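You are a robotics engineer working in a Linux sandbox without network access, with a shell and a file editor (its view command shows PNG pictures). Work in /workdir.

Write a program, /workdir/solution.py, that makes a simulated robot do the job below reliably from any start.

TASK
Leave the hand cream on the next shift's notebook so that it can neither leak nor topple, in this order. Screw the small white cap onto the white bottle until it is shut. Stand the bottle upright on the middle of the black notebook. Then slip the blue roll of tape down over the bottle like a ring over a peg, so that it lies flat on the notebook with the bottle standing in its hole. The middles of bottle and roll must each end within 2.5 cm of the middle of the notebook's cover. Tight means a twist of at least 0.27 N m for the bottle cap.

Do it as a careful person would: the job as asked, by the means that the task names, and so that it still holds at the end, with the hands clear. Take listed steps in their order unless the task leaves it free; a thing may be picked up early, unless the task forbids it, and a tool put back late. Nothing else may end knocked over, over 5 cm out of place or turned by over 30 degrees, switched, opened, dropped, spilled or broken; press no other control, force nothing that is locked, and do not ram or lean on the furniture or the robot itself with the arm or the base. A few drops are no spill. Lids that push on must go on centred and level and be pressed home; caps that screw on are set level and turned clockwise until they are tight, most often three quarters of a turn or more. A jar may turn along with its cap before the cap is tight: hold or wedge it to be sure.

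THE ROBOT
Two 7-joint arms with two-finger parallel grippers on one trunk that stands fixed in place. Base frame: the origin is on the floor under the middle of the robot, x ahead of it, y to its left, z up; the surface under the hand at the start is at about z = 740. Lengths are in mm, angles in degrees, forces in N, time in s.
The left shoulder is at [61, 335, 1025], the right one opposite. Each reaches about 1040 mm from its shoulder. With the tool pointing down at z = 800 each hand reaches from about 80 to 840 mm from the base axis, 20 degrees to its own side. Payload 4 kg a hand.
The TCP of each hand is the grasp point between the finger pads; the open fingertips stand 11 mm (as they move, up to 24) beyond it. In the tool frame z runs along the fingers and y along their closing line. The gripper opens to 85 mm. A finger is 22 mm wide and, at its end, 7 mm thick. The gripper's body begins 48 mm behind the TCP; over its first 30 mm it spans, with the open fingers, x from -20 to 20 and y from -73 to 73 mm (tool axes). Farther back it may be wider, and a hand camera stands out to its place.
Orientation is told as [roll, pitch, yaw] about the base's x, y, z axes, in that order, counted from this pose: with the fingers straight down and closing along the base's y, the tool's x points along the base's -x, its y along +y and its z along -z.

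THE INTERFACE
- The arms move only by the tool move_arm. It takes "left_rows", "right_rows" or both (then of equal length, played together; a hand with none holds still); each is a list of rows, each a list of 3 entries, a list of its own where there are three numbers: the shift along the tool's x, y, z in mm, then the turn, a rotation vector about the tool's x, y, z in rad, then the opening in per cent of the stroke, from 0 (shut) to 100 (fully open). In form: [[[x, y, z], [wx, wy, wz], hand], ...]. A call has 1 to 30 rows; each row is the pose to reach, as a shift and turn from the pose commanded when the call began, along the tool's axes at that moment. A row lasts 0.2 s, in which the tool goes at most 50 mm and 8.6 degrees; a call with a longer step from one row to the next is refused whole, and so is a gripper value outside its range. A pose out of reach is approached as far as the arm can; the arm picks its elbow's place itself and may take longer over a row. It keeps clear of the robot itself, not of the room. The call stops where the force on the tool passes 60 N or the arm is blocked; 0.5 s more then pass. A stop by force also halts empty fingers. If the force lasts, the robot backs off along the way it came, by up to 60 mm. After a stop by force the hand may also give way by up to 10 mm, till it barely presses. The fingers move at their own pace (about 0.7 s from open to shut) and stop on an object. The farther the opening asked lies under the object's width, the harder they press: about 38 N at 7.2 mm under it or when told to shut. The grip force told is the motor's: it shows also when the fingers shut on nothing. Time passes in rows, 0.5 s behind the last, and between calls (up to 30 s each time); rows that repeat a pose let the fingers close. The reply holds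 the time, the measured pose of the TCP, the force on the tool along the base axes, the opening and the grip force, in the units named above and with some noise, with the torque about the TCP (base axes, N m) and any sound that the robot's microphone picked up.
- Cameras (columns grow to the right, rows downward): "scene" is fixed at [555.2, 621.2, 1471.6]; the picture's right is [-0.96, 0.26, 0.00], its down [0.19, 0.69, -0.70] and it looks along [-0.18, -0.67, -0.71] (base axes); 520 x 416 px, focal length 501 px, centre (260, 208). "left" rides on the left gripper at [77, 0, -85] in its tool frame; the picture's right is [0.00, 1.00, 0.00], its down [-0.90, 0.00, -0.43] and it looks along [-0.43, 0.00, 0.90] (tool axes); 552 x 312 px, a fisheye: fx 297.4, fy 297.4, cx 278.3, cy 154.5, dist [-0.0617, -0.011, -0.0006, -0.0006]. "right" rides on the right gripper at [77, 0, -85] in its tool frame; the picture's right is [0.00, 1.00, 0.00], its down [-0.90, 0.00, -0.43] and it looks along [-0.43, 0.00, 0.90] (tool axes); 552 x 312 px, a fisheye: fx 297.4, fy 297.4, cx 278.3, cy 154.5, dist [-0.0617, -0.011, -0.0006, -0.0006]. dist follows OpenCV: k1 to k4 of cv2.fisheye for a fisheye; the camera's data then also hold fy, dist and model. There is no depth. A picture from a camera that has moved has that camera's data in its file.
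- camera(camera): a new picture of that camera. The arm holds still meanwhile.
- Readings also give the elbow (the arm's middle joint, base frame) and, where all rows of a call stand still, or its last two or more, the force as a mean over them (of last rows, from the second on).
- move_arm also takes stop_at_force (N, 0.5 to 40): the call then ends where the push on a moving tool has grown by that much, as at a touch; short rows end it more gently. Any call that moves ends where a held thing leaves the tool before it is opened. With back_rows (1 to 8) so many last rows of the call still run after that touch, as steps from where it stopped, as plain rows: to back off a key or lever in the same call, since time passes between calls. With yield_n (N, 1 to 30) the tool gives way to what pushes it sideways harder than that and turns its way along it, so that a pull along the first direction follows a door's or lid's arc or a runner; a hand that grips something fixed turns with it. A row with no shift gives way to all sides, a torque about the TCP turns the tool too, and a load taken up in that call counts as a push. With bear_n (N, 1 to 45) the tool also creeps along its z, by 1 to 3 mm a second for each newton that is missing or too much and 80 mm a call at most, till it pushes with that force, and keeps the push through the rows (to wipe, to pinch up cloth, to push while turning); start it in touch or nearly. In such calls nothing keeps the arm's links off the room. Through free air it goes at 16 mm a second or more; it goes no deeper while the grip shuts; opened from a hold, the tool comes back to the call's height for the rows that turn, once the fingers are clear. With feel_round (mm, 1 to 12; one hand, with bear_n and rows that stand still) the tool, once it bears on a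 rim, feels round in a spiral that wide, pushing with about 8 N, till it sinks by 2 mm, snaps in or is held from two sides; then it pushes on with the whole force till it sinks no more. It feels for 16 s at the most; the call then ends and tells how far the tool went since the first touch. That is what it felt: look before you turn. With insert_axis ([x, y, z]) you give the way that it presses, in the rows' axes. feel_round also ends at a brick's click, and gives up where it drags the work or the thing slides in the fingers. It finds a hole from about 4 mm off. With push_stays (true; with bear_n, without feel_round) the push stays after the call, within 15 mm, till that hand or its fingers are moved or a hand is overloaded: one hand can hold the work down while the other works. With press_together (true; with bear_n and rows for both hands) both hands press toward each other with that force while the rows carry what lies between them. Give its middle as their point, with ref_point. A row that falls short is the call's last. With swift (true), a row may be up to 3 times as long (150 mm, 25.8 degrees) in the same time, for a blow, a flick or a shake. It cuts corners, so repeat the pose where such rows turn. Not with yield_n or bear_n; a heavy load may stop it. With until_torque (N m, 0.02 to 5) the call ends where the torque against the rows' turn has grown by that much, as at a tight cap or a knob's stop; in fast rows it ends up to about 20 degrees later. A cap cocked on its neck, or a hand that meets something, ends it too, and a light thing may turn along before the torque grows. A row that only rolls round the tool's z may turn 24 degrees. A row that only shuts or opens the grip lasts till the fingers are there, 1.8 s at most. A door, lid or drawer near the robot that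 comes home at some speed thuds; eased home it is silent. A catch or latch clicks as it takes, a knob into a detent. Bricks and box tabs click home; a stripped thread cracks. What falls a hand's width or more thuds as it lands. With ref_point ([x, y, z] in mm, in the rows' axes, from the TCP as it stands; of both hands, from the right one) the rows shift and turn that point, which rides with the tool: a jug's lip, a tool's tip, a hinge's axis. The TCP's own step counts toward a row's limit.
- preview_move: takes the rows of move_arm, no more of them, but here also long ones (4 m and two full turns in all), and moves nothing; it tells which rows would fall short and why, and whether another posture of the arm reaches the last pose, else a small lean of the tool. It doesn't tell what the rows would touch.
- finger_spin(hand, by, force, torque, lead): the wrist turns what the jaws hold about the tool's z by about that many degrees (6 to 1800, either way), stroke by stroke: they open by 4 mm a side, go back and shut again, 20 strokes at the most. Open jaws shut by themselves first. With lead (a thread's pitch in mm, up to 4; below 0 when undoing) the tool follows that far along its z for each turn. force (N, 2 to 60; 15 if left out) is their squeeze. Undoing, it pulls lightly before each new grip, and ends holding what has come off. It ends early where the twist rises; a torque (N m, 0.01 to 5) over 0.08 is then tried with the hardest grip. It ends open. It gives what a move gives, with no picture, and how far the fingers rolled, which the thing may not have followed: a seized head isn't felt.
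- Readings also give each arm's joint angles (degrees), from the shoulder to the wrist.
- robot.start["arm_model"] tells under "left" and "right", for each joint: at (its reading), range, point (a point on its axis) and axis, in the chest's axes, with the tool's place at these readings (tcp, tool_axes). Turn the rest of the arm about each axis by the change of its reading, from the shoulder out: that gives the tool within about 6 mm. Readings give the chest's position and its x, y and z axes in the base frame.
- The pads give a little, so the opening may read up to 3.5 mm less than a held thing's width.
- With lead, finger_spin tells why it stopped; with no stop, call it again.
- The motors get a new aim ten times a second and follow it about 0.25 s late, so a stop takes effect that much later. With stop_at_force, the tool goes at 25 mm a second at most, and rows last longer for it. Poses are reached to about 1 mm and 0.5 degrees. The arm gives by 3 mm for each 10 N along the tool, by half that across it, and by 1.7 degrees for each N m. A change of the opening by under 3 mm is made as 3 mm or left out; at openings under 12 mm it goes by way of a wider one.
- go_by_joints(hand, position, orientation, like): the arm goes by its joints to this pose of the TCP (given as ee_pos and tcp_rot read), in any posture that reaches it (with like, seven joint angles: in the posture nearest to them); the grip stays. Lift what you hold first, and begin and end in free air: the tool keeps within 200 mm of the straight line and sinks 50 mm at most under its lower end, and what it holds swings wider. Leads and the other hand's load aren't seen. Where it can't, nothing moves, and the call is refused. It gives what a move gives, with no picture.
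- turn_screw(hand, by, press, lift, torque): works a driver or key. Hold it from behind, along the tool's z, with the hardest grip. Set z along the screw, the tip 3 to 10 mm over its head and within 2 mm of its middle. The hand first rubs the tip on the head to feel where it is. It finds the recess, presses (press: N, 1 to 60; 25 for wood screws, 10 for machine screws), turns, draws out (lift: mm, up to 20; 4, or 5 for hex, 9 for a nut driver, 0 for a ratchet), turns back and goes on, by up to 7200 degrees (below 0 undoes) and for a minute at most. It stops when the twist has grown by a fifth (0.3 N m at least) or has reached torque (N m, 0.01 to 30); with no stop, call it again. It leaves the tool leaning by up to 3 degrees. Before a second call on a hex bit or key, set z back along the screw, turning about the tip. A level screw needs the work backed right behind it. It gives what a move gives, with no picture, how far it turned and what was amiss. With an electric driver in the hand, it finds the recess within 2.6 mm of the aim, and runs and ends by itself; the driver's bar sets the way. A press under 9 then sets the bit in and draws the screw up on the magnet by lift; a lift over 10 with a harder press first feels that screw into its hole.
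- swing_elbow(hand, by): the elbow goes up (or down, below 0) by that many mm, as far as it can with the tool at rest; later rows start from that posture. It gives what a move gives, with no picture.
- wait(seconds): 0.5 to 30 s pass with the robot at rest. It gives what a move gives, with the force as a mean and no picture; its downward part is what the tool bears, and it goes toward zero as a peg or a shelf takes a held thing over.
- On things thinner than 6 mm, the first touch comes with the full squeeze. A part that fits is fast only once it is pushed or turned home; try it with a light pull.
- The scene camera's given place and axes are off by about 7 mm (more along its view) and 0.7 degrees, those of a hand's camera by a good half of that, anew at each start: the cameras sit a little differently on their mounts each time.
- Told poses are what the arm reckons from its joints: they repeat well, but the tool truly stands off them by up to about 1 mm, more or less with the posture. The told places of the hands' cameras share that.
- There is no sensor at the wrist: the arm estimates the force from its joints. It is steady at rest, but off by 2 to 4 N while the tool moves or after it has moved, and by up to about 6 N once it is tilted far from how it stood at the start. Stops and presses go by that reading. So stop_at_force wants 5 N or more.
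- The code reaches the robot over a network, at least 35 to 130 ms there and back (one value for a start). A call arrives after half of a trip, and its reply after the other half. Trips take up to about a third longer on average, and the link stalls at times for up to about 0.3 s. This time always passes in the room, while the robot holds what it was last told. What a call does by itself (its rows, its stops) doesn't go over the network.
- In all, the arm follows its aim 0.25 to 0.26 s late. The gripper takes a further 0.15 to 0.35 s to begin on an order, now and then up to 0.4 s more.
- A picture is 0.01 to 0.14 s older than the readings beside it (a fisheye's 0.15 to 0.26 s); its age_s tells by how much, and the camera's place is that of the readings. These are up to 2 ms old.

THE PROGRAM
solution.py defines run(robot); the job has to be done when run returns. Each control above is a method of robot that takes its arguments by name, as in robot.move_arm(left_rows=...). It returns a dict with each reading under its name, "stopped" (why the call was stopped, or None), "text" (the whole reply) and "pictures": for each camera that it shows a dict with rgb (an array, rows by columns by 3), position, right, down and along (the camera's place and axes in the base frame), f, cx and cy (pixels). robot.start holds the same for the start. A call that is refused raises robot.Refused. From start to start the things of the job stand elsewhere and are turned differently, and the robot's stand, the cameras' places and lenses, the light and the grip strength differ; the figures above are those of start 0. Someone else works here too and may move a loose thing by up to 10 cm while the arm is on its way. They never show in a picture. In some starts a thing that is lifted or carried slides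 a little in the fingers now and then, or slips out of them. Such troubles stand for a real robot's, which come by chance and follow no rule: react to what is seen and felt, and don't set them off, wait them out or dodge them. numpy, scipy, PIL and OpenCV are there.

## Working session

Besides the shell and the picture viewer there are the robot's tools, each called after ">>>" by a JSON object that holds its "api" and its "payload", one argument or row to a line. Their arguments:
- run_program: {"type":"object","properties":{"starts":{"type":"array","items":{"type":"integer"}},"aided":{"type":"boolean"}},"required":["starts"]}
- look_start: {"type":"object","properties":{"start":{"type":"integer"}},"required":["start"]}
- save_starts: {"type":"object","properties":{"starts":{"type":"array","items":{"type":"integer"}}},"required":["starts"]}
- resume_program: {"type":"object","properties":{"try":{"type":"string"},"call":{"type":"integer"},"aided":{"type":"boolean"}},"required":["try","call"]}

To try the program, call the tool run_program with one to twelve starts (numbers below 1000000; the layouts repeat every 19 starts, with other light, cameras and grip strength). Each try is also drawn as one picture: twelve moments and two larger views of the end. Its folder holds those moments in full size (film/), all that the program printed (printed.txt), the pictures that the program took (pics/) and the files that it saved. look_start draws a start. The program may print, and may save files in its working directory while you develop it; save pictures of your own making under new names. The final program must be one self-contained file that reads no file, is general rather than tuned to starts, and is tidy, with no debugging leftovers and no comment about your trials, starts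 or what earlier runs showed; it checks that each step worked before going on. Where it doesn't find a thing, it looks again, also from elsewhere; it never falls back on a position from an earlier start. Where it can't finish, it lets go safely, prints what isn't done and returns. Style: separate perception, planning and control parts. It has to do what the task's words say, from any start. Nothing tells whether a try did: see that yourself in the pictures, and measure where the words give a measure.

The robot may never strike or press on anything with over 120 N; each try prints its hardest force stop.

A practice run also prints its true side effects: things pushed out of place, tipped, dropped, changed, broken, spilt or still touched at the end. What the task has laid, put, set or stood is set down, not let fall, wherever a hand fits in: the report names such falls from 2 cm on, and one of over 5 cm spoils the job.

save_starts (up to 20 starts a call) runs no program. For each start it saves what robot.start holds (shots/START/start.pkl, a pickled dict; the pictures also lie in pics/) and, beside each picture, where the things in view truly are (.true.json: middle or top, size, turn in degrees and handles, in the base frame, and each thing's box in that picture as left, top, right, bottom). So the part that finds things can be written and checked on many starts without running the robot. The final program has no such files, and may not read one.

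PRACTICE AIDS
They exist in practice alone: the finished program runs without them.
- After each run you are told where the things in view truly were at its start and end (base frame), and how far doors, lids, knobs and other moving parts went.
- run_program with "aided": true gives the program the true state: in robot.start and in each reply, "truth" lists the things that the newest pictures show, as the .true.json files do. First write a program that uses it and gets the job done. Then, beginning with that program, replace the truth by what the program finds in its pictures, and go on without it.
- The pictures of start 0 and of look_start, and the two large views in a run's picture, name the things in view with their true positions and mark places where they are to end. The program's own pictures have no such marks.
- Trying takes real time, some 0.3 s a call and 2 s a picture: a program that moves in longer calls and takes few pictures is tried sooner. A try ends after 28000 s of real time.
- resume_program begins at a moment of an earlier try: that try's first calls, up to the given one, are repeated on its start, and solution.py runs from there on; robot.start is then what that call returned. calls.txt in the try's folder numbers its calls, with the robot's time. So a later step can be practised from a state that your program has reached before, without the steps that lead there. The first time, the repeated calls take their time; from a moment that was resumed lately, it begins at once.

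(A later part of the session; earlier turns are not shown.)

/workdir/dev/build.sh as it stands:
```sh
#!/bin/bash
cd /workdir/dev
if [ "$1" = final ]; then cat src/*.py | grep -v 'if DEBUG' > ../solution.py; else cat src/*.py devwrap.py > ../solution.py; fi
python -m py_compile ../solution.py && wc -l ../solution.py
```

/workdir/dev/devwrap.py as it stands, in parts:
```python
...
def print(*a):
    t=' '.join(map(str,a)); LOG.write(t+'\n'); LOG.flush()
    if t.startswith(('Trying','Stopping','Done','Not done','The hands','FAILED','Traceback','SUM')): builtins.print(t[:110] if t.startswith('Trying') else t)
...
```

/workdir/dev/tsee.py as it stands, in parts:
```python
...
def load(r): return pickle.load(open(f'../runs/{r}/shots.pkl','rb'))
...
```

>>> {"api": "run_program", "payload": {
  "starts": [1001,1002,1003,1004,1005,1006,1007,1008,1009,1010,1011,1012]
}}

```text
start 1001: the program ran to its end; ended at 245 s after 162 calls; force stops 0; side effects: none; picture: runs/017_start1001/film.png
truly, at the start (base frame, mm): hand cream bottle middle [635.0, 149.0, 781.0], turned 79.0 degrees; notebook middle [646.0, -21.0, 746.0], turned -78.0 degrees; masking tape middle [459.0, -341.0, 752.0], turned -87.0 degrees; bottle cap middle [510.0, 320.0, 747.0], turned 90.0 degrees
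truly, at the end (base frame, mm): hand cream bottle middle [650.0, -26.0, 794.0], turned 75.0 degrees; notebook middle [646.0, -21.0, 746.0], turned -78.0 degrees; masking tape middle [643.0, -31.0, 765.0], turned -76.0 degrees; bottle cap middle [650.0, -26.0, 832.0], turned -169.0 degrees
Done: the cap is tight, the bottle stands 2 mm and the roll lies 8 mm from the notebook's middle.

start 1002: the program ran to its end; ended at 267 s after 198 calls; force stops 0; side effects: none; picture: runs/017_start1002/film.png
truly, at the start (base frame, mm): hand cream bottle middle [624.0, 337.0, 781.0], turned -98.0 degrees; notebook middle [395.0, -10.0, 746.0], turned -109.0 degrees; masking tape middle [471.0, -274.0, 752.0], turned -8.0 degrees; bottle cap middle [510.0, 320.0, 747.0], turned 90.0 degrees
truly, at the end (base frame, mm): hand cream bottle middle [391.0, -16.0, 794.0], turned -95.0 degrees; notebook middle [395.0, -10.0, 746.0], turned -109.0 degrees; masking tape middle [401.0, -20.0, 765.0], turned 27.0 degrees; bottle cap middle [391.0, -16.0, 833.0], turned 160.0 degrees
Done: the cap is tight, the bottle stands 5 mm and the roll lies 11 mm from the notebook's middle.

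start 1003: the program ran to its end; ended at 266 s after 188 calls; force stops 0; side effects: none; picture: runs/017_start1003/film.png
truly, at the start (base frame, mm): hand cream bottle middle [369.0, 365.0, 781.0], turned -120.0 degrees; notebook middle [461.0, -15.0, 746.0], turned -117.0 degrees; masking tape middle [525.0, -410.0, 752.0], turned 48.0 degrees; bottle cap middle [560.0, 320.0, 747.0], turned 90.0 degrees
truly, at the end (base frame, mm): hand cream bottle middle [459.0, -16.0, 794.0], turned -110.0 degrees; notebook middle [461.0, -15.0, 746.0], turned -117.0 degrees; masking tape middle [470.0, -22.0, 765.0], turned 96.0 degrees; bottle cap middle [459.0, -16.0, 833.0], turned -130.0 degrees
Done: the cap is tight, the bottle stands 2 mm and the roll lies 11 mm from the notebook's middle.

start 1004: the program ran to its end; ended at 260 s after 181 calls; force stops 0; side effects: none; picture: runs/017_start1004/film.png
truly, at the start (base frame, mm): hand cream bottle middle [547.0, 223.0, 781.0], turned 4.0 degrees; notebook middle [550.0, -72.0, 746.0], turned -19.0 degrees; masking tape middle [428.0, -436.0, 752.0], turned 41.0 degrees; bottle cap middle [510.0, 320.0, 747.0], turned 90.0 degrees
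truly, at the end (base frame, mm): hand cream bottle middle [549.0, -74.0, 794.0], turned 4.0 degrees; notebook middle [550.0, -72.0, 746.0], turned -19.0 degrees; masking tape middle [557.0, -79.0, 765.0], turned 74.0 degrees; bottle cap middle [549.0, -74.0, 832.0], turned -156.0 degrees
Done: the cap is tight, the bottle stands 3 mm and the roll lies 10 mm from the notebook's middle.

start 1005: the program ran to its end; ended at 322 s after 198 calls; force stops 0; side effects: none; picture: runs/017_start1005/film.png
truly, at the start (base frame, mm): hand cream bottle middle [555.0, 148.0, 781.0], turned 56.0 degrees; notebook middle [650.0, -17.0, 746.0], turned 51.0 degrees; masking tape middle [682.0, -333.0, 752.0], turned 153.0 degrees; bottle cap middle [560.0, 320.0, 747.0], turned 90.0 degrees
truly, at the end (base frame, mm): hand cream bottle middle [650.0, -15.0, 794.0], turned 47.0 degrees; notebook middle [650.0, -17.0, 746.0], turned 51.0 degrees; masking tape middle [640.0, -19.0, 765.0], turned 165.0 degrees; bottle cap middle [650.0, -15.0, 833.0], turned -155.0 degrees
Trying again: the left hand was stopped in row 11 (left hand): the held thing left the tool; the commanded pose is now the measured one.
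Done: the cap is tight, the bottle stands 0 mm and the roll lies 11 mm from the notebook's middle.

start 1006: the program ran to its end; ended at 290 s after 212 calls; force stops 0; side effects: none; picture: runs/017_start1006/film.png
truly, at the start (base frame, mm): hand cream bottle middle [210.0, 80.0, 781.0], turned 63.0 degrees; notebook middle [428.0, 49.0, 746.0], turned 71.0 degrees; masking tape middle [573.0, -358.0, 752.0], turned 51.0 degrees; bottle cap middle [510.0, 220.0, 747.0], turned 90.0 degrees
truly, at the end (base frame, mm): hand cream bottle middle [430.0, 50.0, 794.0], turned 25.0 degrees; notebook middle [428.0, 49.0, 746.0], turned 71.0 degrees; masking tape middle [441.0, 48.0, 765.0], turned 95.0 degrees; bottle cap middle [430.0, 50.0, 832.0], turned -133.0 degrees
Trying again: the roll has moved.
Done: the cap is tight, the bottle stands 3 mm and the roll lies 13 mm from the notebook's middle.

start 1007: the program ran to its end; ended at 290 s after 206 calls; force stops 0; side effects: none; picture: runs/017_start1007/film.png
truly, at the start (base frame, mm): hand cream bottle middle [334.0, 25.0, 781.0], turned 133.0 degrees; notebook middle [646.0, -131.0, 746.0], turned 56.0 degrees; masking tape middle [345.0, -479.0, 752.0], turned -162.0 degrees; bottle cap middle [510.0, 270.0, 747.0], turned 90.0 degrees
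truly, at the end (base frame, mm): hand cream bottle middle [647.0, -131.0, 794.0], turned 95.0 degrees; notebook middle [646.0, -131.0, 746.0], turned 56.0 degrees; masking tape middle [654.0, -138.0, 765.0], turned -114.0 degrees; bottle cap middle [647.0, -131.0, 833.0], turned -139.0 degrees
Trying again: the roll has moved.
Trying again: the roll is not where it was.
Done: the cap is tight, the bottle stands 3 mm and the roll lies 13 mm from the notebook's middle.

start 1008: the program ran to its end; ended at 317 s after 223 calls; force stops 0; side effects: none; picture: runs/017_start1008/film.png
truly, at the start (base frame, mm): hand cream bottle middle [309.0, 143.0, 781.0], turned -124.0 degrees; notebook middle [684.0, -209.0, 746.0], turned -131.0 degrees; masking tape middle [363.0, -224.0, 752.0], turned 162.0 degrees; bottle cap middle [560.0, 220.0, 747.0], turned 90.0 degrees
truly, at the end (base frame, mm): hand cream bottle middle [681.0, -207.0, 794.0], turned -173.0 degrees; notebook middle [684.0, -209.0, 746.0], turned -131.0 degrees; masking tape middle [685.0, -213.0, 765.0], turned 135.0 degrees; bottle cap middle [681.0, -207.0, 833.0], turned -152.0 degrees
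Done: the cap is tight, the bottle stands 3 mm and the roll lies 4 mm from the notebook's middle.

start 1009: the program ran to its end; ended at 285 s after 190 calls; force stops 0; side effects: none; picture: runs/017_start1009/film.png
truly, at the start (base frame, mm): hand cream bottle middle [362.0, 358.0, 781.0], turned 48.0 degrees; notebook middle [645.0, 110.0, 746.0], turned 71.0 degrees; masking tape middle [403.0, -449.0, 752.0], turned -95.0 degrees; bottle cap middle [510.0, 320.0, 747.0], turned 90.0 degrees
truly, at the end (base frame, mm): hand cream bottle middle [648.0, 112.0, 794.0], turned 28.0 degrees; notebook middle [645.0, 110.0, 746.0], turned 71.0 degrees; masking tape middle [654.0, 104.0, 765.0], turned -76.0 degrees; bottle cap middle [648.0, 112.0, 832.0], turned -165.0 degrees
Done: the cap is tight, the bottle stands 2 mm and the roll lies 11 mm from the notebook's middle.

start 1010: the program ran to its end; ended at 603 s after 395 calls; force stops 0; side effects: none; picture: runs/017_start1010/film.png
truly, at the start (base frame, mm): hand cream bottle middle [462.0, 147.0, 781.0], turned -89.0 degrees; notebook middle [576.0, -96.0, 746.0], turned -122.0 degrees; masking tape middle [452.0, -526.0, 752.0], turned 156.0 degrees; bottle cap middle [510.0, 220.0, 747.0], turned 90.0 degrees
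truly, at the end (base frame, mm): hand cream bottle middle [575.0, -97.0, 794.0], turned -99.0 degrees; notebook middle [576.0, -96.0, 746.0], turned -122.0 degrees; masking tape middle [584.0, -103.0, 765.0], turned 177.0 degrees; bottle cap middle [575.0, -97.0, 833.0], turned -148.0 degrees
Trying again: the cap has slid in the fingers.
Trying again: the left hand was stopped in row 13 (left hand): the held thing left the tool; the commanded pose is now the measured one.
Trying again: the cap has slid in the fingers.
Trying again: the left hand was stopped (left hand): the held thing left the tool; the commanded pose is now the measured one.
Trying again: the right hand was stopped in row 18 (right hand): the held thing left the tool; the commanded pose is now the measured one.
Trying again: the roll has slid in the fingers.
Trying again: the roll has slid in the fingers.
Done: the cap is tight, the bottle stands 1 mm and the roll lies 10 mm from the notebook's middle.

start 1011: the program ran to its end; ended at 250 s after 162 calls; force stops 0; side effects: none; picture: runs/017_start1011/film.png
truly, at the start (base frame, mm): hand cream bottle middle [501.0, 98.0, 781.0], turned 55.0 degrees; notebook middle [682.0, 80.0, 746.0], turned 9.0 degrees; masking tape middle [522.0, -245.0, 752.0], turned 25.0 degrees; bottle cap middle [510.0, 270.0, 747.0], turned 90.0 degrees
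truly, at the end (base frame, mm): hand cream bottle middle [685.0, 81.0, 794.0], turned 14.0 degrees; notebook middle [682.0, 80.0, 746.0], turned 8.0 degrees; masking tape middle [677.0, 74.0, 765.0], turned 21.0 degrees; bottle cap middle [685.0, 81.0, 833.0], turned -170.0 degrees
Done: the cap is tight, the bottle stands 2 mm and the roll lies 10 mm from the notebook's middle.

start 1012: the program ran to its end; ended at 280 s after 199 calls; force stops 0; side effects: none; picture: runs/017_start1012/film.png
truly, at the start (base frame, mm): hand cream bottle middle [594.0, 236.0, 781.0], turned -138.0 degrees; notebook middle [456.0, -220.0, 746.0], turned 8.0 degrees; masking tape middle [282.0, -300.0, 752.0], turned -6.0 degrees; bottle cap middle [510.0, 270.0, 747.0], turned 90.0 degrees
truly, at the end (base frame, mm): hand cream bottle middle [459.0, -216.0, 794.0], turned -107.0 degrees; notebook middle [456.0, -220.0, 746.0], turned 8.0 degrees; masking tape middle [465.0, -223.0, 765.0], turned -1.0 degrees; bottle cap middle [459.0, -216.0, 833.0], turned 169.0 degrees
Done: the cap is tight, the bottle stands 1 mm and the roll lies 9 mm from the notebook's middle.
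```

```bash
cd /workdir/dev; for r in ../runs/01[1-6]*; do grep -E '^twist' $r/log.txt | tail -6 | awk -v r=$(basename $r) 'BEGIN{printf "%s ", r}{printf "%d:%s ", $2, $3} END{print ""}'; done; cat ../runs/01[1-6]*/log.txt | grep '^twist' | awk '$2<=210{n++; s+=$3; q+=$3*$3; if($3>m)m=$3} END{print n, s/n, sqrt(q/n-(s/n)^2), m}'
```

```text
011_start22 225:0.01 240:0.02 255:0.28 260:0.34 265:0.41 270:0.58 
011_start28 225:0.07 240:0.15 255:0.3 260:0.44 265:0.42 270:0.49 
011_start40 225:-0.01 240:-0.01 255:0.22 260:0.32 265:0.45 270:0.51 
011_start43 210:-0.01 225:-0.03 240:-0.04 255:0.3 260:0.34 265:0.53 
012_start41 240:0.01 255:0.36 260:0.44 265:0.4 270:0.47 275:0.54 
012_start42 225:0.04 240:-0.04 255:0.32 260:0.39 265:0.48 270:0.49 
012_start44 210:0.07 225:0.02 240:0.11 255:0.28 260:0.35 265:0.5 
012_start46 260:0.29 265:0.31 270:0.33 275:0.24 280:0.44 285:0.58 
012_start47 225:-0.0 240:0.0 255:0.29 260:0.33 265:0.42 270:0.48 
012_start48 195:0.05 210:0.02 225:0.09 240:0.1 255:0.35 260:0.49 
012_start49 210:0.1 225:0.04 240:0.08 255:0.18 270:0.26 275:0.75 
012_start50 225:0.02 240:0.04 255:0.22 260:0.3 265:0.43 270:0.55 
012_start51 225:0.05 240:0.15 255:0.21 260:0.34 265:0.46 270:0.54 
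012_start53 210:0.03 225:-0.06 240:0.02 255:0.34 260:0.43 265:0.51 
012_start54 240:0.17 255:0.14 270:0.35 275:0.41 280:0.42 285:0.54 
012_start56 
013_start57 
013_start58 
013_start62 
014_start57 230:-0.03 245:0.05 260:0.33 265:0.4 270:0.46 275:0.83 
014_start58 260:0.28 265:0.38 270:0.47 275:0.43 280:0.4 285:0.64 
014_start62 210:0.14 225:0.0 240:0.05 255:0.33 260:0.47 265:0.55 
015_start41 210:0.02 225:0.02 240:0.09 255:0.33 260:0.35 265:0.54 
015_start46 210:0.11 225:-0.06 240:0.02 255:0.29 260:0.38 265:0.51 
015_start51 200:-0.03 215:-0.04 230:-0.03 245:0.05 260:0.46 265:0.53 
016_start56 240:-0.14 255:0.31 260:0.33 265:0.31 270:0.4 275:0.49 
016_start76 210:0.1 225:0.01 240:0.04 255:0.36 260:0.43 265:0.51 
016_start77 240:-0.19 255:0.27 260:0.36 265:0.41 270:0.43 275:0.71 
016_start78 240:0.05 255:0.35 260:0.35 265:0.38 270:0.45 275:0.49 
016_start79 240:0.07 255:0.27 260:0.35 265:0.4 270:0.41 275:0.56 
016_start80 240:0.01 255:0.33 260:0.43 265:0.32 270:0.17 285:0.67 
016_start81 210:0.05 225:0.0 240:0.03 255:0.32 260:0.36 265:0.52 
016_start82 225:-0.06 240:0.05 255:0.23 260:0.38 265:0.43 270:0.51 
016_start83 225:0.1 240:0.0 255:0.11 270:0.35 275:0.37 280:0.52 
016_start84 210:0.03 225:0.04 240:0.05 255:0.29 260:0.45 265:0.48 
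016_start85 240:0.06 255:0.21 260:0.28 265:0.45 270:0.46 275:0.57 
016_start86 240:0.02 255:0.34 260:0.32 265:0.46 270:0.41 275:0.53 
462 0.0240043 0.0693428 0.26
```

```bash
cd /workdir/dev; ls ../runs/017_start1001 ../runs/017_start1001/film | head -30; python - <<'EOF'
import glob
from PIL import Image, ImageDraw
fs=sorted(glob.glob('/workdir/runs/017_*/film.png'))
W=Image.new('RGB',(4*400,3*300))
for i,f in enumerate(fs):
    im=Image.open(f); w,h=im.size
    c=im.crop((w//2,600,w,h)).resize((400,250)); W.paste(c,((i%4)*400,(i//4)*300+30))
    ImageDraw.Draw(W).text(((i%4)*400+5,(i//4)*300+10),f.split('/')[-2],fill=(255,255,0))
W.save('/tmp/h.png')
EOF
```

```text
../runs/017_start1001:
calls.txt
film
film.png
pics
printed.txt
solution.py

../runs/017_start1001/film:
00_0s.png
01_20s.png
02_37s.png
03_55s.png
04_73s.png
05_92s.png
06_105s.png
07_126s.png
08_150s.png
09_176s.png
10_206s.png
11_245s.png
```

View /tmp/h.png

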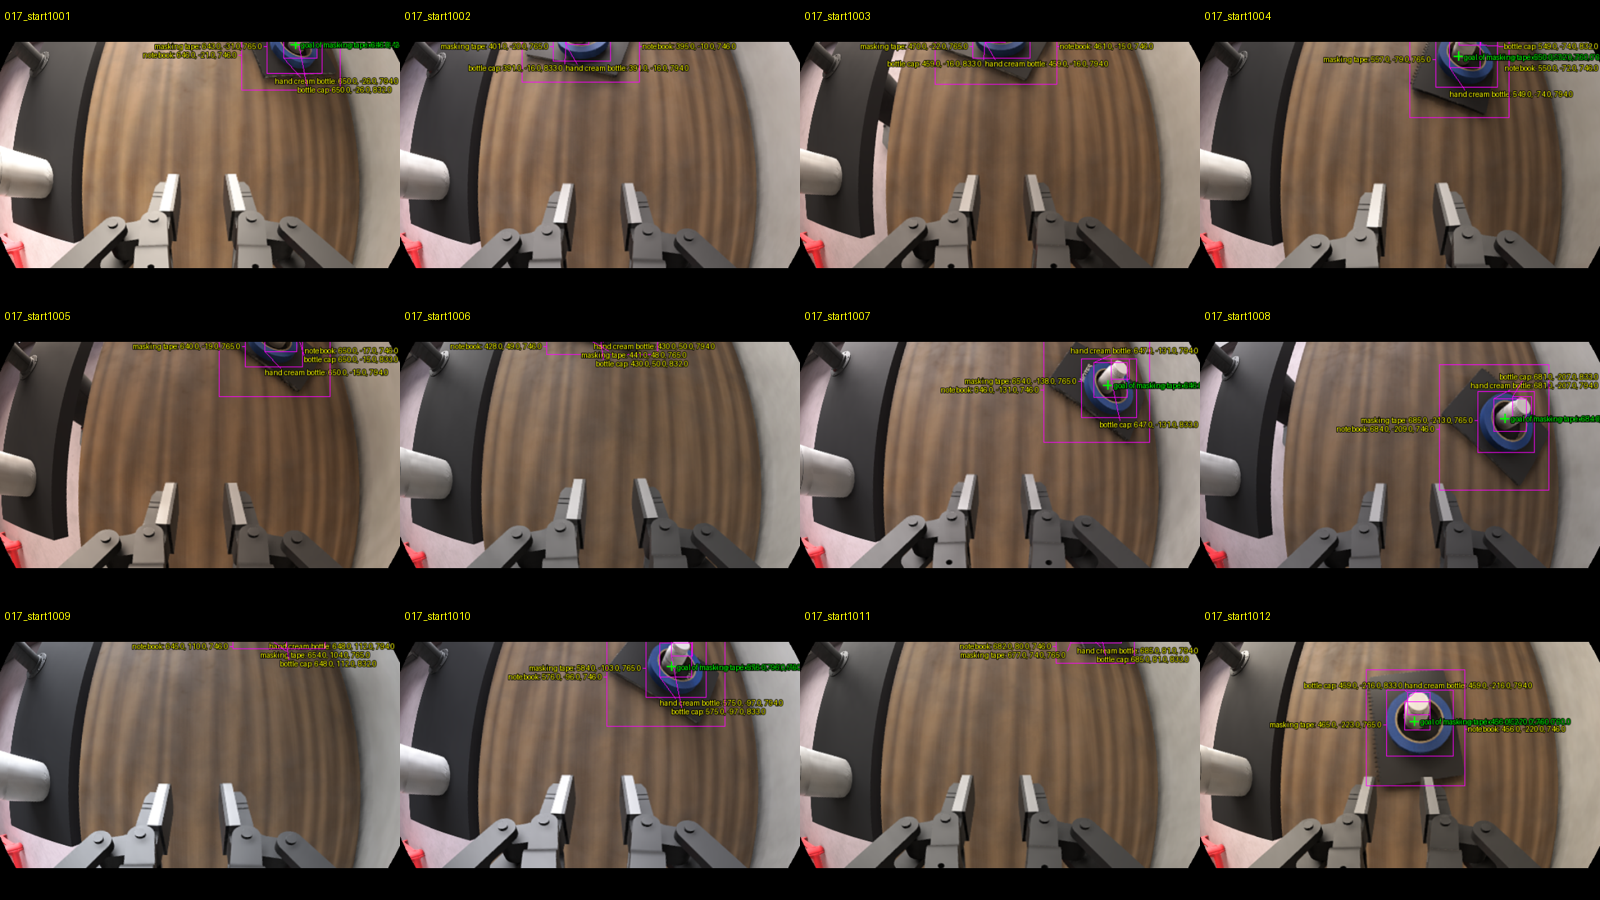

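```bash
cd /workdir/dev; cat > ends.py <<'EOF'
import glob,sys
from PIL import Image, ImageDraw
ds=sorted(glob.glob(f'/workdir/runs/{sys.argv[1]}_*'))
W=Image.new('RGB',(4*380,3*260))
for i,d in enumerate(ds):
    f=sorted(glob.glob(d+'/pics/*.png'))[-1]
    im=Image.open(f).crop((126,10,426,210)).resize((375,250)); W.paste(im,((i%4)*380,(i//4)*260))
    ImageDraw.Draw(W).text(((i%4)*380+5,(i//4)*260+5),d.split('/')[-1]+' '+f.split('/')[-1],fill=(255,255,0))
W.save('/tmp/h.png')
EOF
python ends.py 017
```

```text
(no output)
```

View /tmp/h.png

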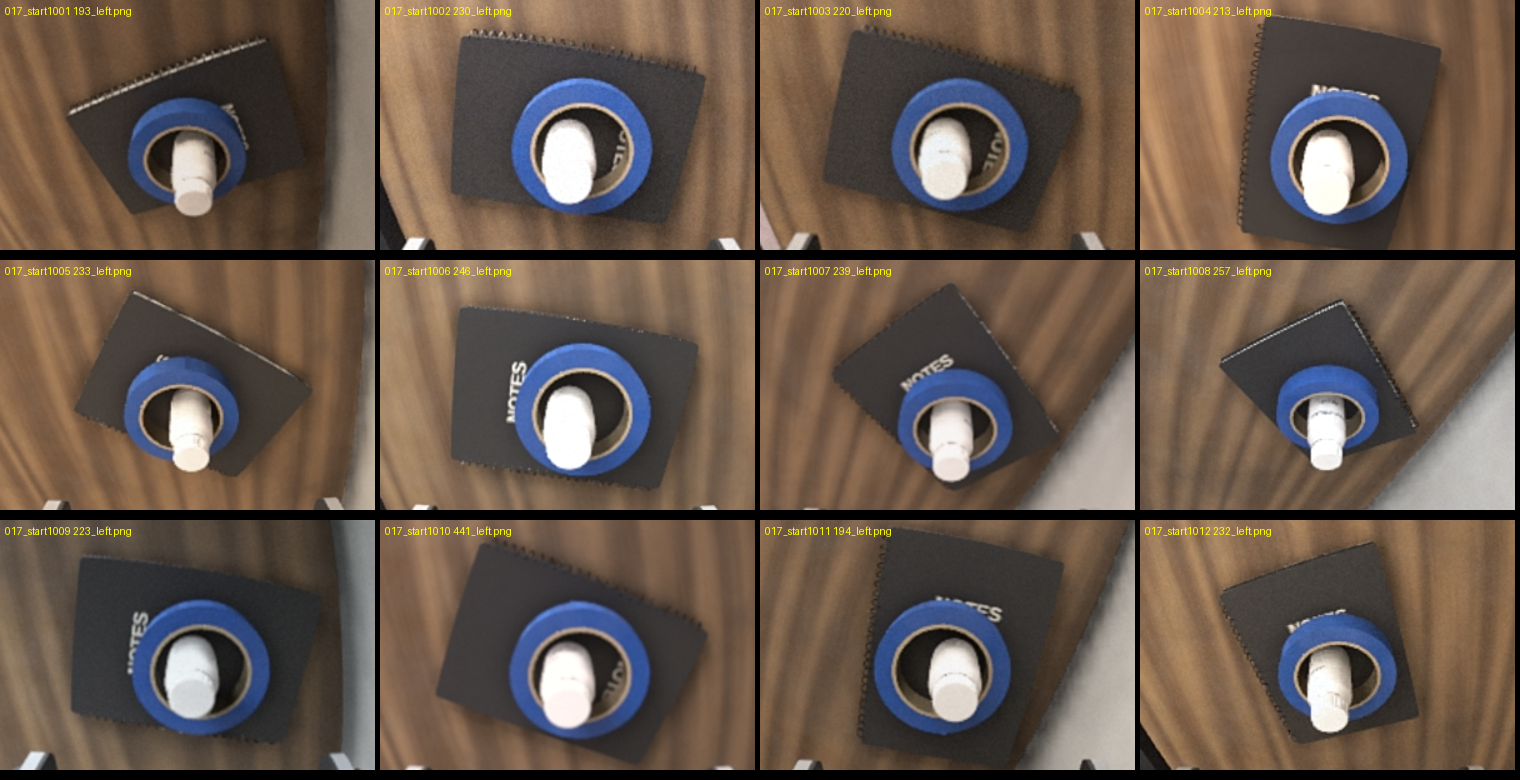

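>>> {"api": "run_program", "payload": {
  "starts": [1013,1014,1015,1016,1017,1018,1019,2020,2021,2022,2023,2024]
}}

```text
start 1013: the program ran to its end; ended at 264 s after 184 calls; force stops 0; side effects: none; picture: runs/018_start1013/film.png
truly, at the start (base frame, mm): hand cream bottle middle [475.0, -14.0, 781.0], turned -89.0 degrees; notebook middle [693.0, -170.0, 746.0], turned 99.0 degrees; masking tape middle [632.0, -363.0, 752.0], turned 58.0 degrees; bottle cap middle [560.0, 220.0, 747.0], turned 90.0 degrees
truly, at the end (base frame, mm): hand cream bottle middle [694.0, -170.0, 794.0], turned -123.0 degrees; notebook middle [693.0, -170.0, 746.0], turned 99.0 degrees; masking tape middle [685.0, -175.0, 765.0], turned -165.0 degrees; bottle cap middle [694.0, -170.0, 832.0], turned -170.0 degrees
Trying again: the right hand was stopped in row 10 (right hand): the held thing left the tool; the commanded pose is now the measured one.
Done: the cap is tight, the bottle stands 1 mm and the roll lies 9 mm from the notebook's middle.

start 1014: the program ran to its end; ended at 327 s after 217 calls; force stops 0; side effects: none; picture: runs/018_start1014/film.png
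truly, at the start (base frame, mm): hand cream bottle middle [722.0, 257.0, 781.0], turned 110.0 degrees; notebook middle [541.0, -43.0, 746.0], turned -133.0 degrees; masking tape middle [701.0, -358.0, 752.0], turned 128.0 degrees; bottle cap middle [560.0, 320.0, 747.0], turned 90.0 degrees
truly, at the end (base frame, mm): hand cream bottle middle [540.0, -40.0, 794.0], turned 138.0 degrees; notebook middle [541.0, -43.0, 746.0], turned -133.0 degrees; masking tape middle [534.0, -48.0, 765.0], turned 171.0 degrees; bottle cap middle [540.0, -40.0, 833.0], turned -141.0 degrees
Trying again: the bottle has slid in the fingers.
Done: the cap is tight, the bottle stands 3 mm and the roll lies 9 mm from the notebook's middle.

start 1015: the program ran to its end; ended at 374 s after 250 calls; force stops 0; side effects: none; picture: runs/018_start1015/film.png
truly, at the start (base frame, mm): hand cream bottle middle [474.0, -51.0, 781.0], turned -3.0 degrees; notebook middle [677.0, 98.0, 746.0], turned 146.0 degrees; masking tape middle [245.0, -209.0, 752.0], turned -164.0 degrees; bottle cap middle [510.0, 270.0, 747.0], turned 90.0 degrees
truly, at the end (base frame, mm): hand cream bottle middle [675.0, 100.0, 794.0], turned -46.0 degrees; notebook middle [677.0, 98.0, 746.0], turned 146.0 degrees; masking tape middle [671.0, 92.0, 765.0], turned 86.0 degrees; bottle cap middle [675.0, 100.0, 832.0], turned -170.0 degrees
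Trying again: the left hand was stopped (left hand): the held thing left the tool; the commanded pose is now the measured one.
Trying again: the roll has moved.
Trying again: the roll has moved.
Trying again: the right hand was stopped in row 7 (right hand): the held thing left the tool; the commanded pose is now the measured one.
Done: the cap is tight, the bottle stands 2 mm and the roll lies 8 mm from the notebook's middle.

start 1016: the program ran to its end; ended at 302 s after 215 calls; force stops 0; side effects: none; picture: runs/018_start1016/film.png
truly, at the start (base frame, mm): hand cream bottle middle [459.0, 190.0, 781.0], turned 99.0 degrees; notebook middle [483.0, -123.0, 746.0], turned 132.0 degrees; masking tape middle [643.0, -383.0, 752.0], turned -43.0 degrees; bottle cap middle [510.0, 270.0, 747.0], turned 90.0 degrees
truly, at the end (base frame, mm): hand cream bottle middle [482.0, -122.0, 794.0], turned 102.0 degrees; notebook middle [483.0, -123.0, 746.0], turned 132.0 degrees; masking tape middle [490.0, -126.0, 765.0], turned -13.0 degrees; bottle cap middle [482.0, -122.0, 833.0], turned -124.0 degrees
Trying again: the bottle has slid in the fingers.
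Trying again: the right hand was stopped in row 9 (right hand): the held thing left the tool; the commanded pose is now the measured one.
Done: the cap is tight, the bottle stands 1 mm and the roll lies 8 mm from the notebook's middle.

start 1017: the program ran to its end; ended at 1287 s after 717 calls; force stops 0; side effects: none; picture: runs/018_start1017/film.png
truly, at the start (base frame, mm): hand cream bottle middle [288.0, 132.0, 781.0], turned -25.0 degrees; notebook middle [628.0, -217.0, 746.0], turned 27.0 degrees; masking tape middle [333.0, -299.0, 752.0], turned -131.0 degrees; bottle cap middle [510.0, 220.0, 747.0], turned 90.0 degrees
truly, at the end (base frame, mm): hand cream bottle middle [631.0, -213.0, 794.0], turned 122.0 degrees; notebook middle [628.0, -217.0, 746.0], turned 27.0 degrees; masking tape middle [639.0, -221.0, 765.0], turned -159.0 degrees; bottle cap middle [631.0, -213.0, 833.0], turned -150.0 degrees
Trying again: the bottle has slid in the fingers.
Trying again: the left hand was stopped (left hand): the held thing left the tool; the commanded pose is now the measured one.
Trying again: the left hand cannot stand the cap up where it lies.
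Trying again: the left hand cannot stand the cap up where it lies.
Trying again: the bottle has slid in the fingers.
Trying again: the bottle has moved.
Trying again: the left hand was stopped in row 11 (left hand): the held thing left the tool; the commanded pose is now the measured one.
Trying again: the left hand was stopped in row 6 (left hand): the held thing left the tool; the commanded pose is now the measured one.
Trying again: the left hand was stopped (left hand): the held thing left the tool; the commanded pose is now the measured one.
Trying again: the roll has slid in the fingers.
Done: the cap is tight, the bottle stands 3 mm and the roll lies 13 mm from the notebook's middle.

start 1018: the program ran to its end; ended at 275 s after 200 calls; force stops 0; side effects: none; picture: runs/018_start1018/film.png
truly, at the start (base frame, mm): hand cream bottle middle [583.0, 300.0, 781.0], turned 71.0 degrees; notebook middle [329.0, -18.0, 746.0], turned 38.0 degrees; masking tape middle [515.0, -425.0, 752.0], turned -101.0 degrees; bottle cap middle [510.0, 220.0, 747.0], turned 90.0 degrees
truly, at the end (base frame, mm): hand cream bottle middle [331.0, -17.0, 794.0], turned 132.0 degrees; notebook middle [329.0, -18.0, 746.0], turned 38.0 degrees; masking tape middle [342.0, -19.0, 765.0], turned -38.0 degrees; bottle cap middle [331.0, -17.0, 833.0], turned -137.0 degrees
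Done: the cap is tight, the bottle stands 0 mm and the roll lies 12 mm from the notebook's middle.

start 1019: the program ran to its end; ended at 490 s after 312 calls; force stops 0; side effects: none; picture: runs/018_start1019/film.png
truly, at the start (base frame, mm): hand cream bottle middle [467.0, 354.0, 781.0], turned 118.0 degrees; notebook middle [566.0, 2.0, 746.0], turned 102.0 degrees; masking tape middle [674.0, -350.0, 752.0], turned 164.0 degrees; bottle cap middle [510.0, 270.0, 747.0], turned 90.0 degrees
truly, at the end (base frame, mm): hand cream bottle middle [567.0, 2.0, 794.0], turned 116.0 degrees; notebook middle [566.0, 2.0, 746.0], turned 102.0 degrees; masking tape middle [576.0, -2.0, 765.0], turned -171.0 degrees; bottle cap middle [567.0, 2.0, 833.0], turned -112.0 degrees
Trying again: the bottle has slid in the fingers.
Trying again: the bottle has slid in the fingers.
Trying again: the bottle has slid in the fingers.
Trying again: the roll has slid in the fingers.
Trying again: the right hand was stopped in row 14 (right hand): the held thing left the tool; the commanded pose is now the measured one.
Trying again: the roll has slid in the fingers.
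Done: the cap is tight, the bottle stands 1 mm and the roll lies 11 mm from the notebook's middle.

start 2020: the program ran to its end; ended at 246 s after 166 calls; force stops 0; side effects: none; picture: runs/018_start2020/film.png
truly, at the start (base frame, mm): hand cream bottle middle [475.0, -14.0, 781.0], turned -89.0 degrees; notebook middle [693.0, -170.0, 746.0], turned 99.0 degrees; masking tape middle [632.0, -363.0, 752.0], turned 58.0 degrees; bottle cap middle [560.0, 220.0, 747.0], turned 90.0 degrees
truly, at the end (base frame, mm): hand cream bottle middle [692.0, -170.0, 794.0], turned -129.0 degrees; notebook middle [693.0, -170.0, 746.0], turned 99.0 degrees; masking tape middle [681.0, -172.0, 765.0], turned 59.0 degrees; bottle cap middle [692.0, -170.0, 833.0], turned -169.0 degrees
Done: the cap is tight, the bottle stands 1 mm and the roll lies 12 mm from the notebook's middle.

start 2021: the program ran to its end; ended at 258 s after 185 calls; force stops 0; side effects: none; picture: runs/018_start2021/film.png
truly, at the start (base frame, mm): hand cream bottle middle [722.0, 257.0, 781.0], turned 110.0 degrees; notebook middle [541.0, -43.0, 746.0], turned -133.0 degrees; masking tape middle [701.0, -358.0, 752.0], turned 128.0 degrees; bottle cap middle [560.0, 320.0, 747.0], turned 90.0 degrees
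truly, at the end (base frame, mm): hand cream bottle middle [541.0, -44.0, 794.0], turned 122.0 degrees; notebook middle [541.0, -43.0, 746.0], turned -133.0 degrees; masking tape middle [535.0, -52.0, 765.0], turned 170.0 degrees; bottle cap middle [541.0, -44.0, 832.0], turned -145.0 degrees
Done: the cap is tight, the bottle stands 0 mm and the roll lies 10 mm from the notebook's middle.

start 2022: the program ran to its end; ended at 372 s after 218 calls; force stops 0; side effects: none; picture: runs/018_start2022/film.png
truly, at the start (base frame, mm): hand cream bottle middle [474.0, -51.0, 781.0], turned -3.0 degrees; notebook middle [677.0, 98.0, 746.0], turned 146.0 degrees; masking tape middle [245.0, -209.0, 752.0], turned -164.0 degrees; bottle cap middle [510.0, 270.0, 747.0], turned 90.0 degrees
truly, at the end (base frame, mm): hand cream bottle middle [683.0, 104.0, 794.0], turned -34.0 degrees; notebook middle [677.0, 98.0, 746.0], turned 146.0 degrees; masking tape middle [680.0, 97.0, 765.0], turned 65.0 degrees; bottle cap middle [683.0, 104.0, 833.0], turned -156.0 degrees
Trying again: the roll has slid in the fingers.
Trying again: the roll has slid in the fingers.
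Done: the cap is tight, the bottle stands 4 mm and the roll lies 4 mm from the notebook's middle.

start 2023: the program ran to its end; ended at 467 s after 298 calls; force stops 0; side effects: none; picture: runs/018_start2023/film.png
truly, at the start (base frame, mm): hand cream bottle middle [459.0, 190.0, 781.0], turned 99.0 degrees; notebook middle [483.0, -123.0, 746.0], turned 132.0 degrees; masking tape middle [643.0, -383.0, 752.0], turned -43.0 degrees; bottle cap middle [510.0, 270.0, 747.0], turned 90.0 degrees
truly, at the end (base frame, mm): hand cream bottle middle [485.0, -121.0, 794.0], turned 121.0 degrees; notebook middle [483.0, -123.0, 746.0], turned 132.0 degrees; masking tape middle [494.0, -126.0, 765.0], turned -12.0 degrees; bottle cap middle [485.0, -121.0, 832.0], turned -63.0 degrees
Trying again: the left hand was stopped (left hand): the held thing left the tool; the commanded pose is now the measured one.
Done: the cap is tight, the bottle stands 2 mm and the roll lies 11 mm from the notebook's middle.

start 2024: the program ran to its end; ended at 312 s after 237 calls; force stops 0; side effects: none; picture: runs/018_start2024/film.png
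truly, at the start (base frame, mm): hand cream bottle middle [288.0, 132.0, 781.0], turned -25.0 degrees; notebook middle [628.0, -217.0, 746.0], turned 27.0 degrees; masking tape middle [333.0, -299.0, 752.0], turned -131.0 degrees; bottle cap middle [510.0, 220.0, 747.0], turned 90.0 degrees
truly, at the end (base frame, mm): hand cream bottle middle [628.0, -218.0, 794.0], turned -66.0 degrees; notebook middle [628.0, -217.0, 746.0], turned 27.0 degrees; masking tape middle [635.0, -228.0, 765.0], turned -139.0 degrees; bottle cap middle [628.0, -218.0, 833.0], turned -141.0 degrees
Trying again: the right hand was stopped in row 13 (right hand): the held thing left the tool; the commanded pose is now the measured one.
Done: the cap is tight, the bottle stands 4 mm and the roll lies 16 mm from the notebook's middle.
```

```bash
cd /workdir/runs; head -3 017_start1010/calls.txt | cut -c1-250; grep -n -i "left the tool" 017_start1010/calls.txt 017_start1005/calls.txt | cut -c1-260; ls 017_start1010/pics | tail -40 | tr '\n' ' '
```

```text
1 1.8 s go_by_joints
2 4.2 s go_by_joints
3 6.8 s go_by_joints
371_right.json 371_right.png 373_right.json 373_right.png 377_right.json 377_right.png 379_right.json 379_right.png 384_right.json 384_right.png 388_right.json 388_right.png 390_right.json 390_right.png 394_right.json 394_right.png 396_right.json 396_right.png 404_right.json 404_right.png 406_right.json 406_right.png 410_right.json 410_right.png 412_right.json 412_right.png 419_right.json 419_right.png 422_right.json 422_right.png 426_right.json 426_right.png 428_right.json 428_right.png 430_right.json 430_right.png 431_right.json 431_right.png 441_left.json 441_left.png 
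```

```bash
cd /workdir/dev; python ends.py 018
```

```text
(no output)
```

View /tmp/h.png

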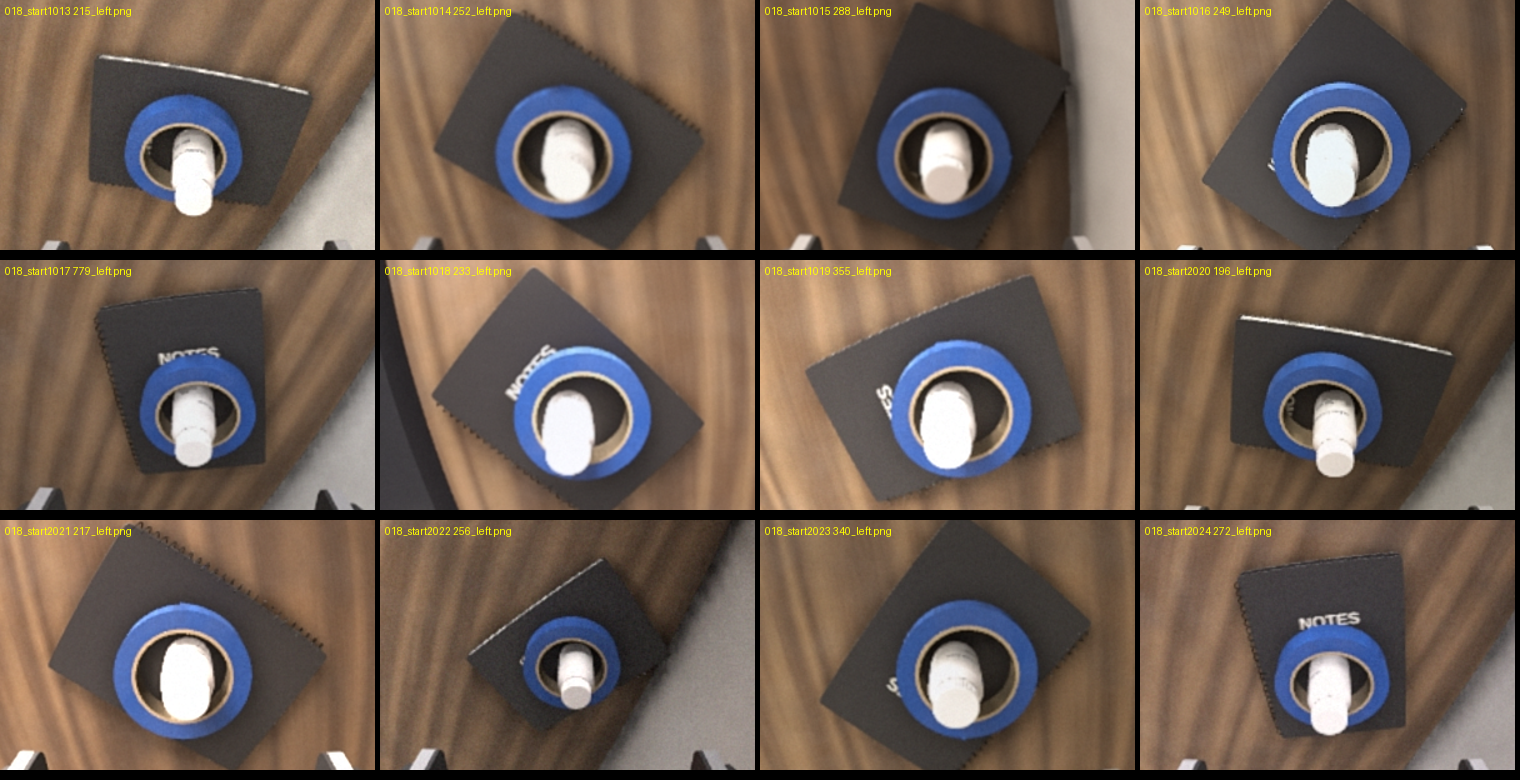

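View /workdir/runs/018_start1017/film.png

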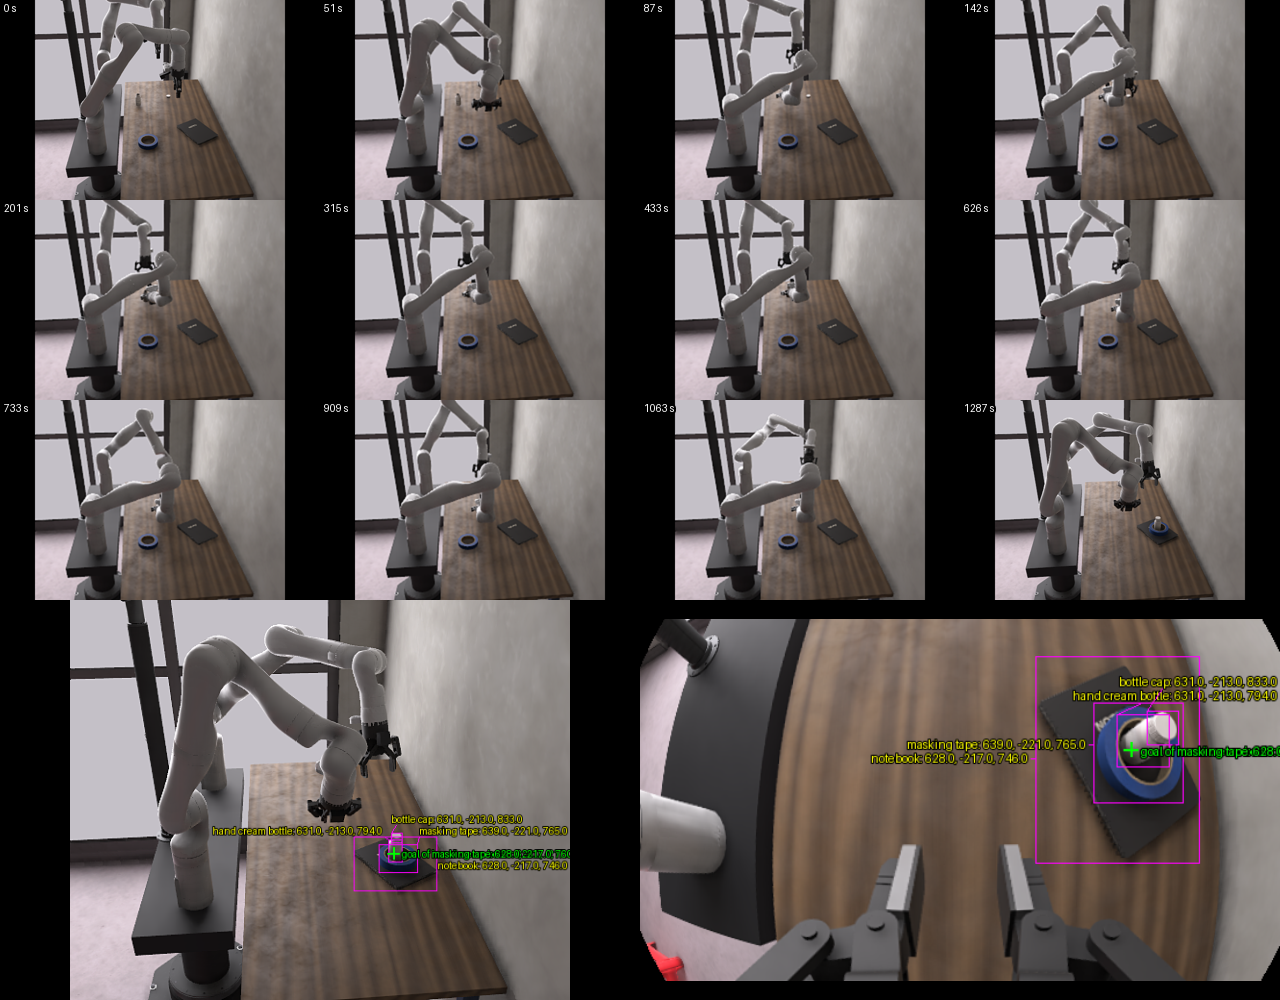

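```bash
cd /workdir/dev; ./build.sh
```

```text
1748 ../solution.py
```

>>> {"api": "run_program", "payload": {
  "starts": [1017],
  "aided": true
}}

```text
start 1017: the program ran to its end; ended at 286 s after 215 calls; force stops 0; side effects: none; picture: runs/019_start1017/film.png
truly, at the start (base frame, mm): hand cream bottle middle [288.0, 132.0, 781.0], turned -25.0 degrees; notebook middle [628.0, -217.0, 746.0], turned 27.0 degrees; masking tape middle [333.0, -299.0, 752.0], turned -131.0 degrees; bottle cap middle [510.0, 220.0, 747.0], turned 90.0 degrees
truly, at the end (base frame, mm): hand cream bottle middle [629.0, -211.0, 794.0], turned -64.0 degrees; notebook middle [628.0, -217.0, 746.0], turned 27.0 degrees; masking tape middle [636.0, -219.0, 765.0], turned -144.0 degrees; bottle cap middle [629.0, -211.0, 833.0], turned -136.0 degrees
Done: the cap is tight, the bottle stands 3 mm and the roll lies 10 mm from the notebook's middle.
SUM calls 215 pics 71 time 285.9 wall 766.0 mount [-0.   4.8 -2.4 -0.1 -0.   0. ] [ 0.5 -3.2  0.6  0.   0.   0. ]
```

```bash
cd /workdir/dev; ./build.sh final; cmp ../solution.py final_v4.py; python - <<'EOF'
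import glob,json
from PIL import Image, ImageDraw
fs=sorted(glob.glob('/workdir/runs/018_start1017/pics/*_left.png'))
print(len(fs),[f.split('/')[-1][:3] for f in fs])
fs=[f for f in fs if 95<int(f.split('/')[-1][:3])<450][:36]
W=Image.new('RGB',(6*276,6*156))
for i,f in enumerate(fs):
    W.paste(Image.open(f).resize((276,156)),((i%6)*276,(i//6)*156))
    j=json.load(open(f[:-3]+'json'))
    ImageDraw.Draw(W).text(((i%6)*276+25,(i//6)*156+3),f.split('/')[-1][:3]+' '+str([round(x) for x in j['position']]),fill=(255,255,0))
W.save('/tmp/h.png')
EOF
```

```text
1696 ../solution.py
87 ['000', '017', '019', '022', '024', '027', '030', '036', '041', '043', '045', '076', '080', '087', '089', '091', '096', '102', '104', '109', '123', '128', '131', '135', '141', '143', '145', '192', '206', '210', '213', '218', '221', '223', '258', '272', '275', '278', '283', '285', '288', '332', '335', '338', '364', '367', '373', '375', '377', '405', '428', '432', '435', '439', '444', '446', '448', '471', '475', '480', '483', '488', '490', '492', '515', '538', '540', '544', '546', '550', '562', '566', '570', '574', '579', '581', '583', '605', '628', '630', '634', '636', '640', '644', '730', '741', '779']
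```

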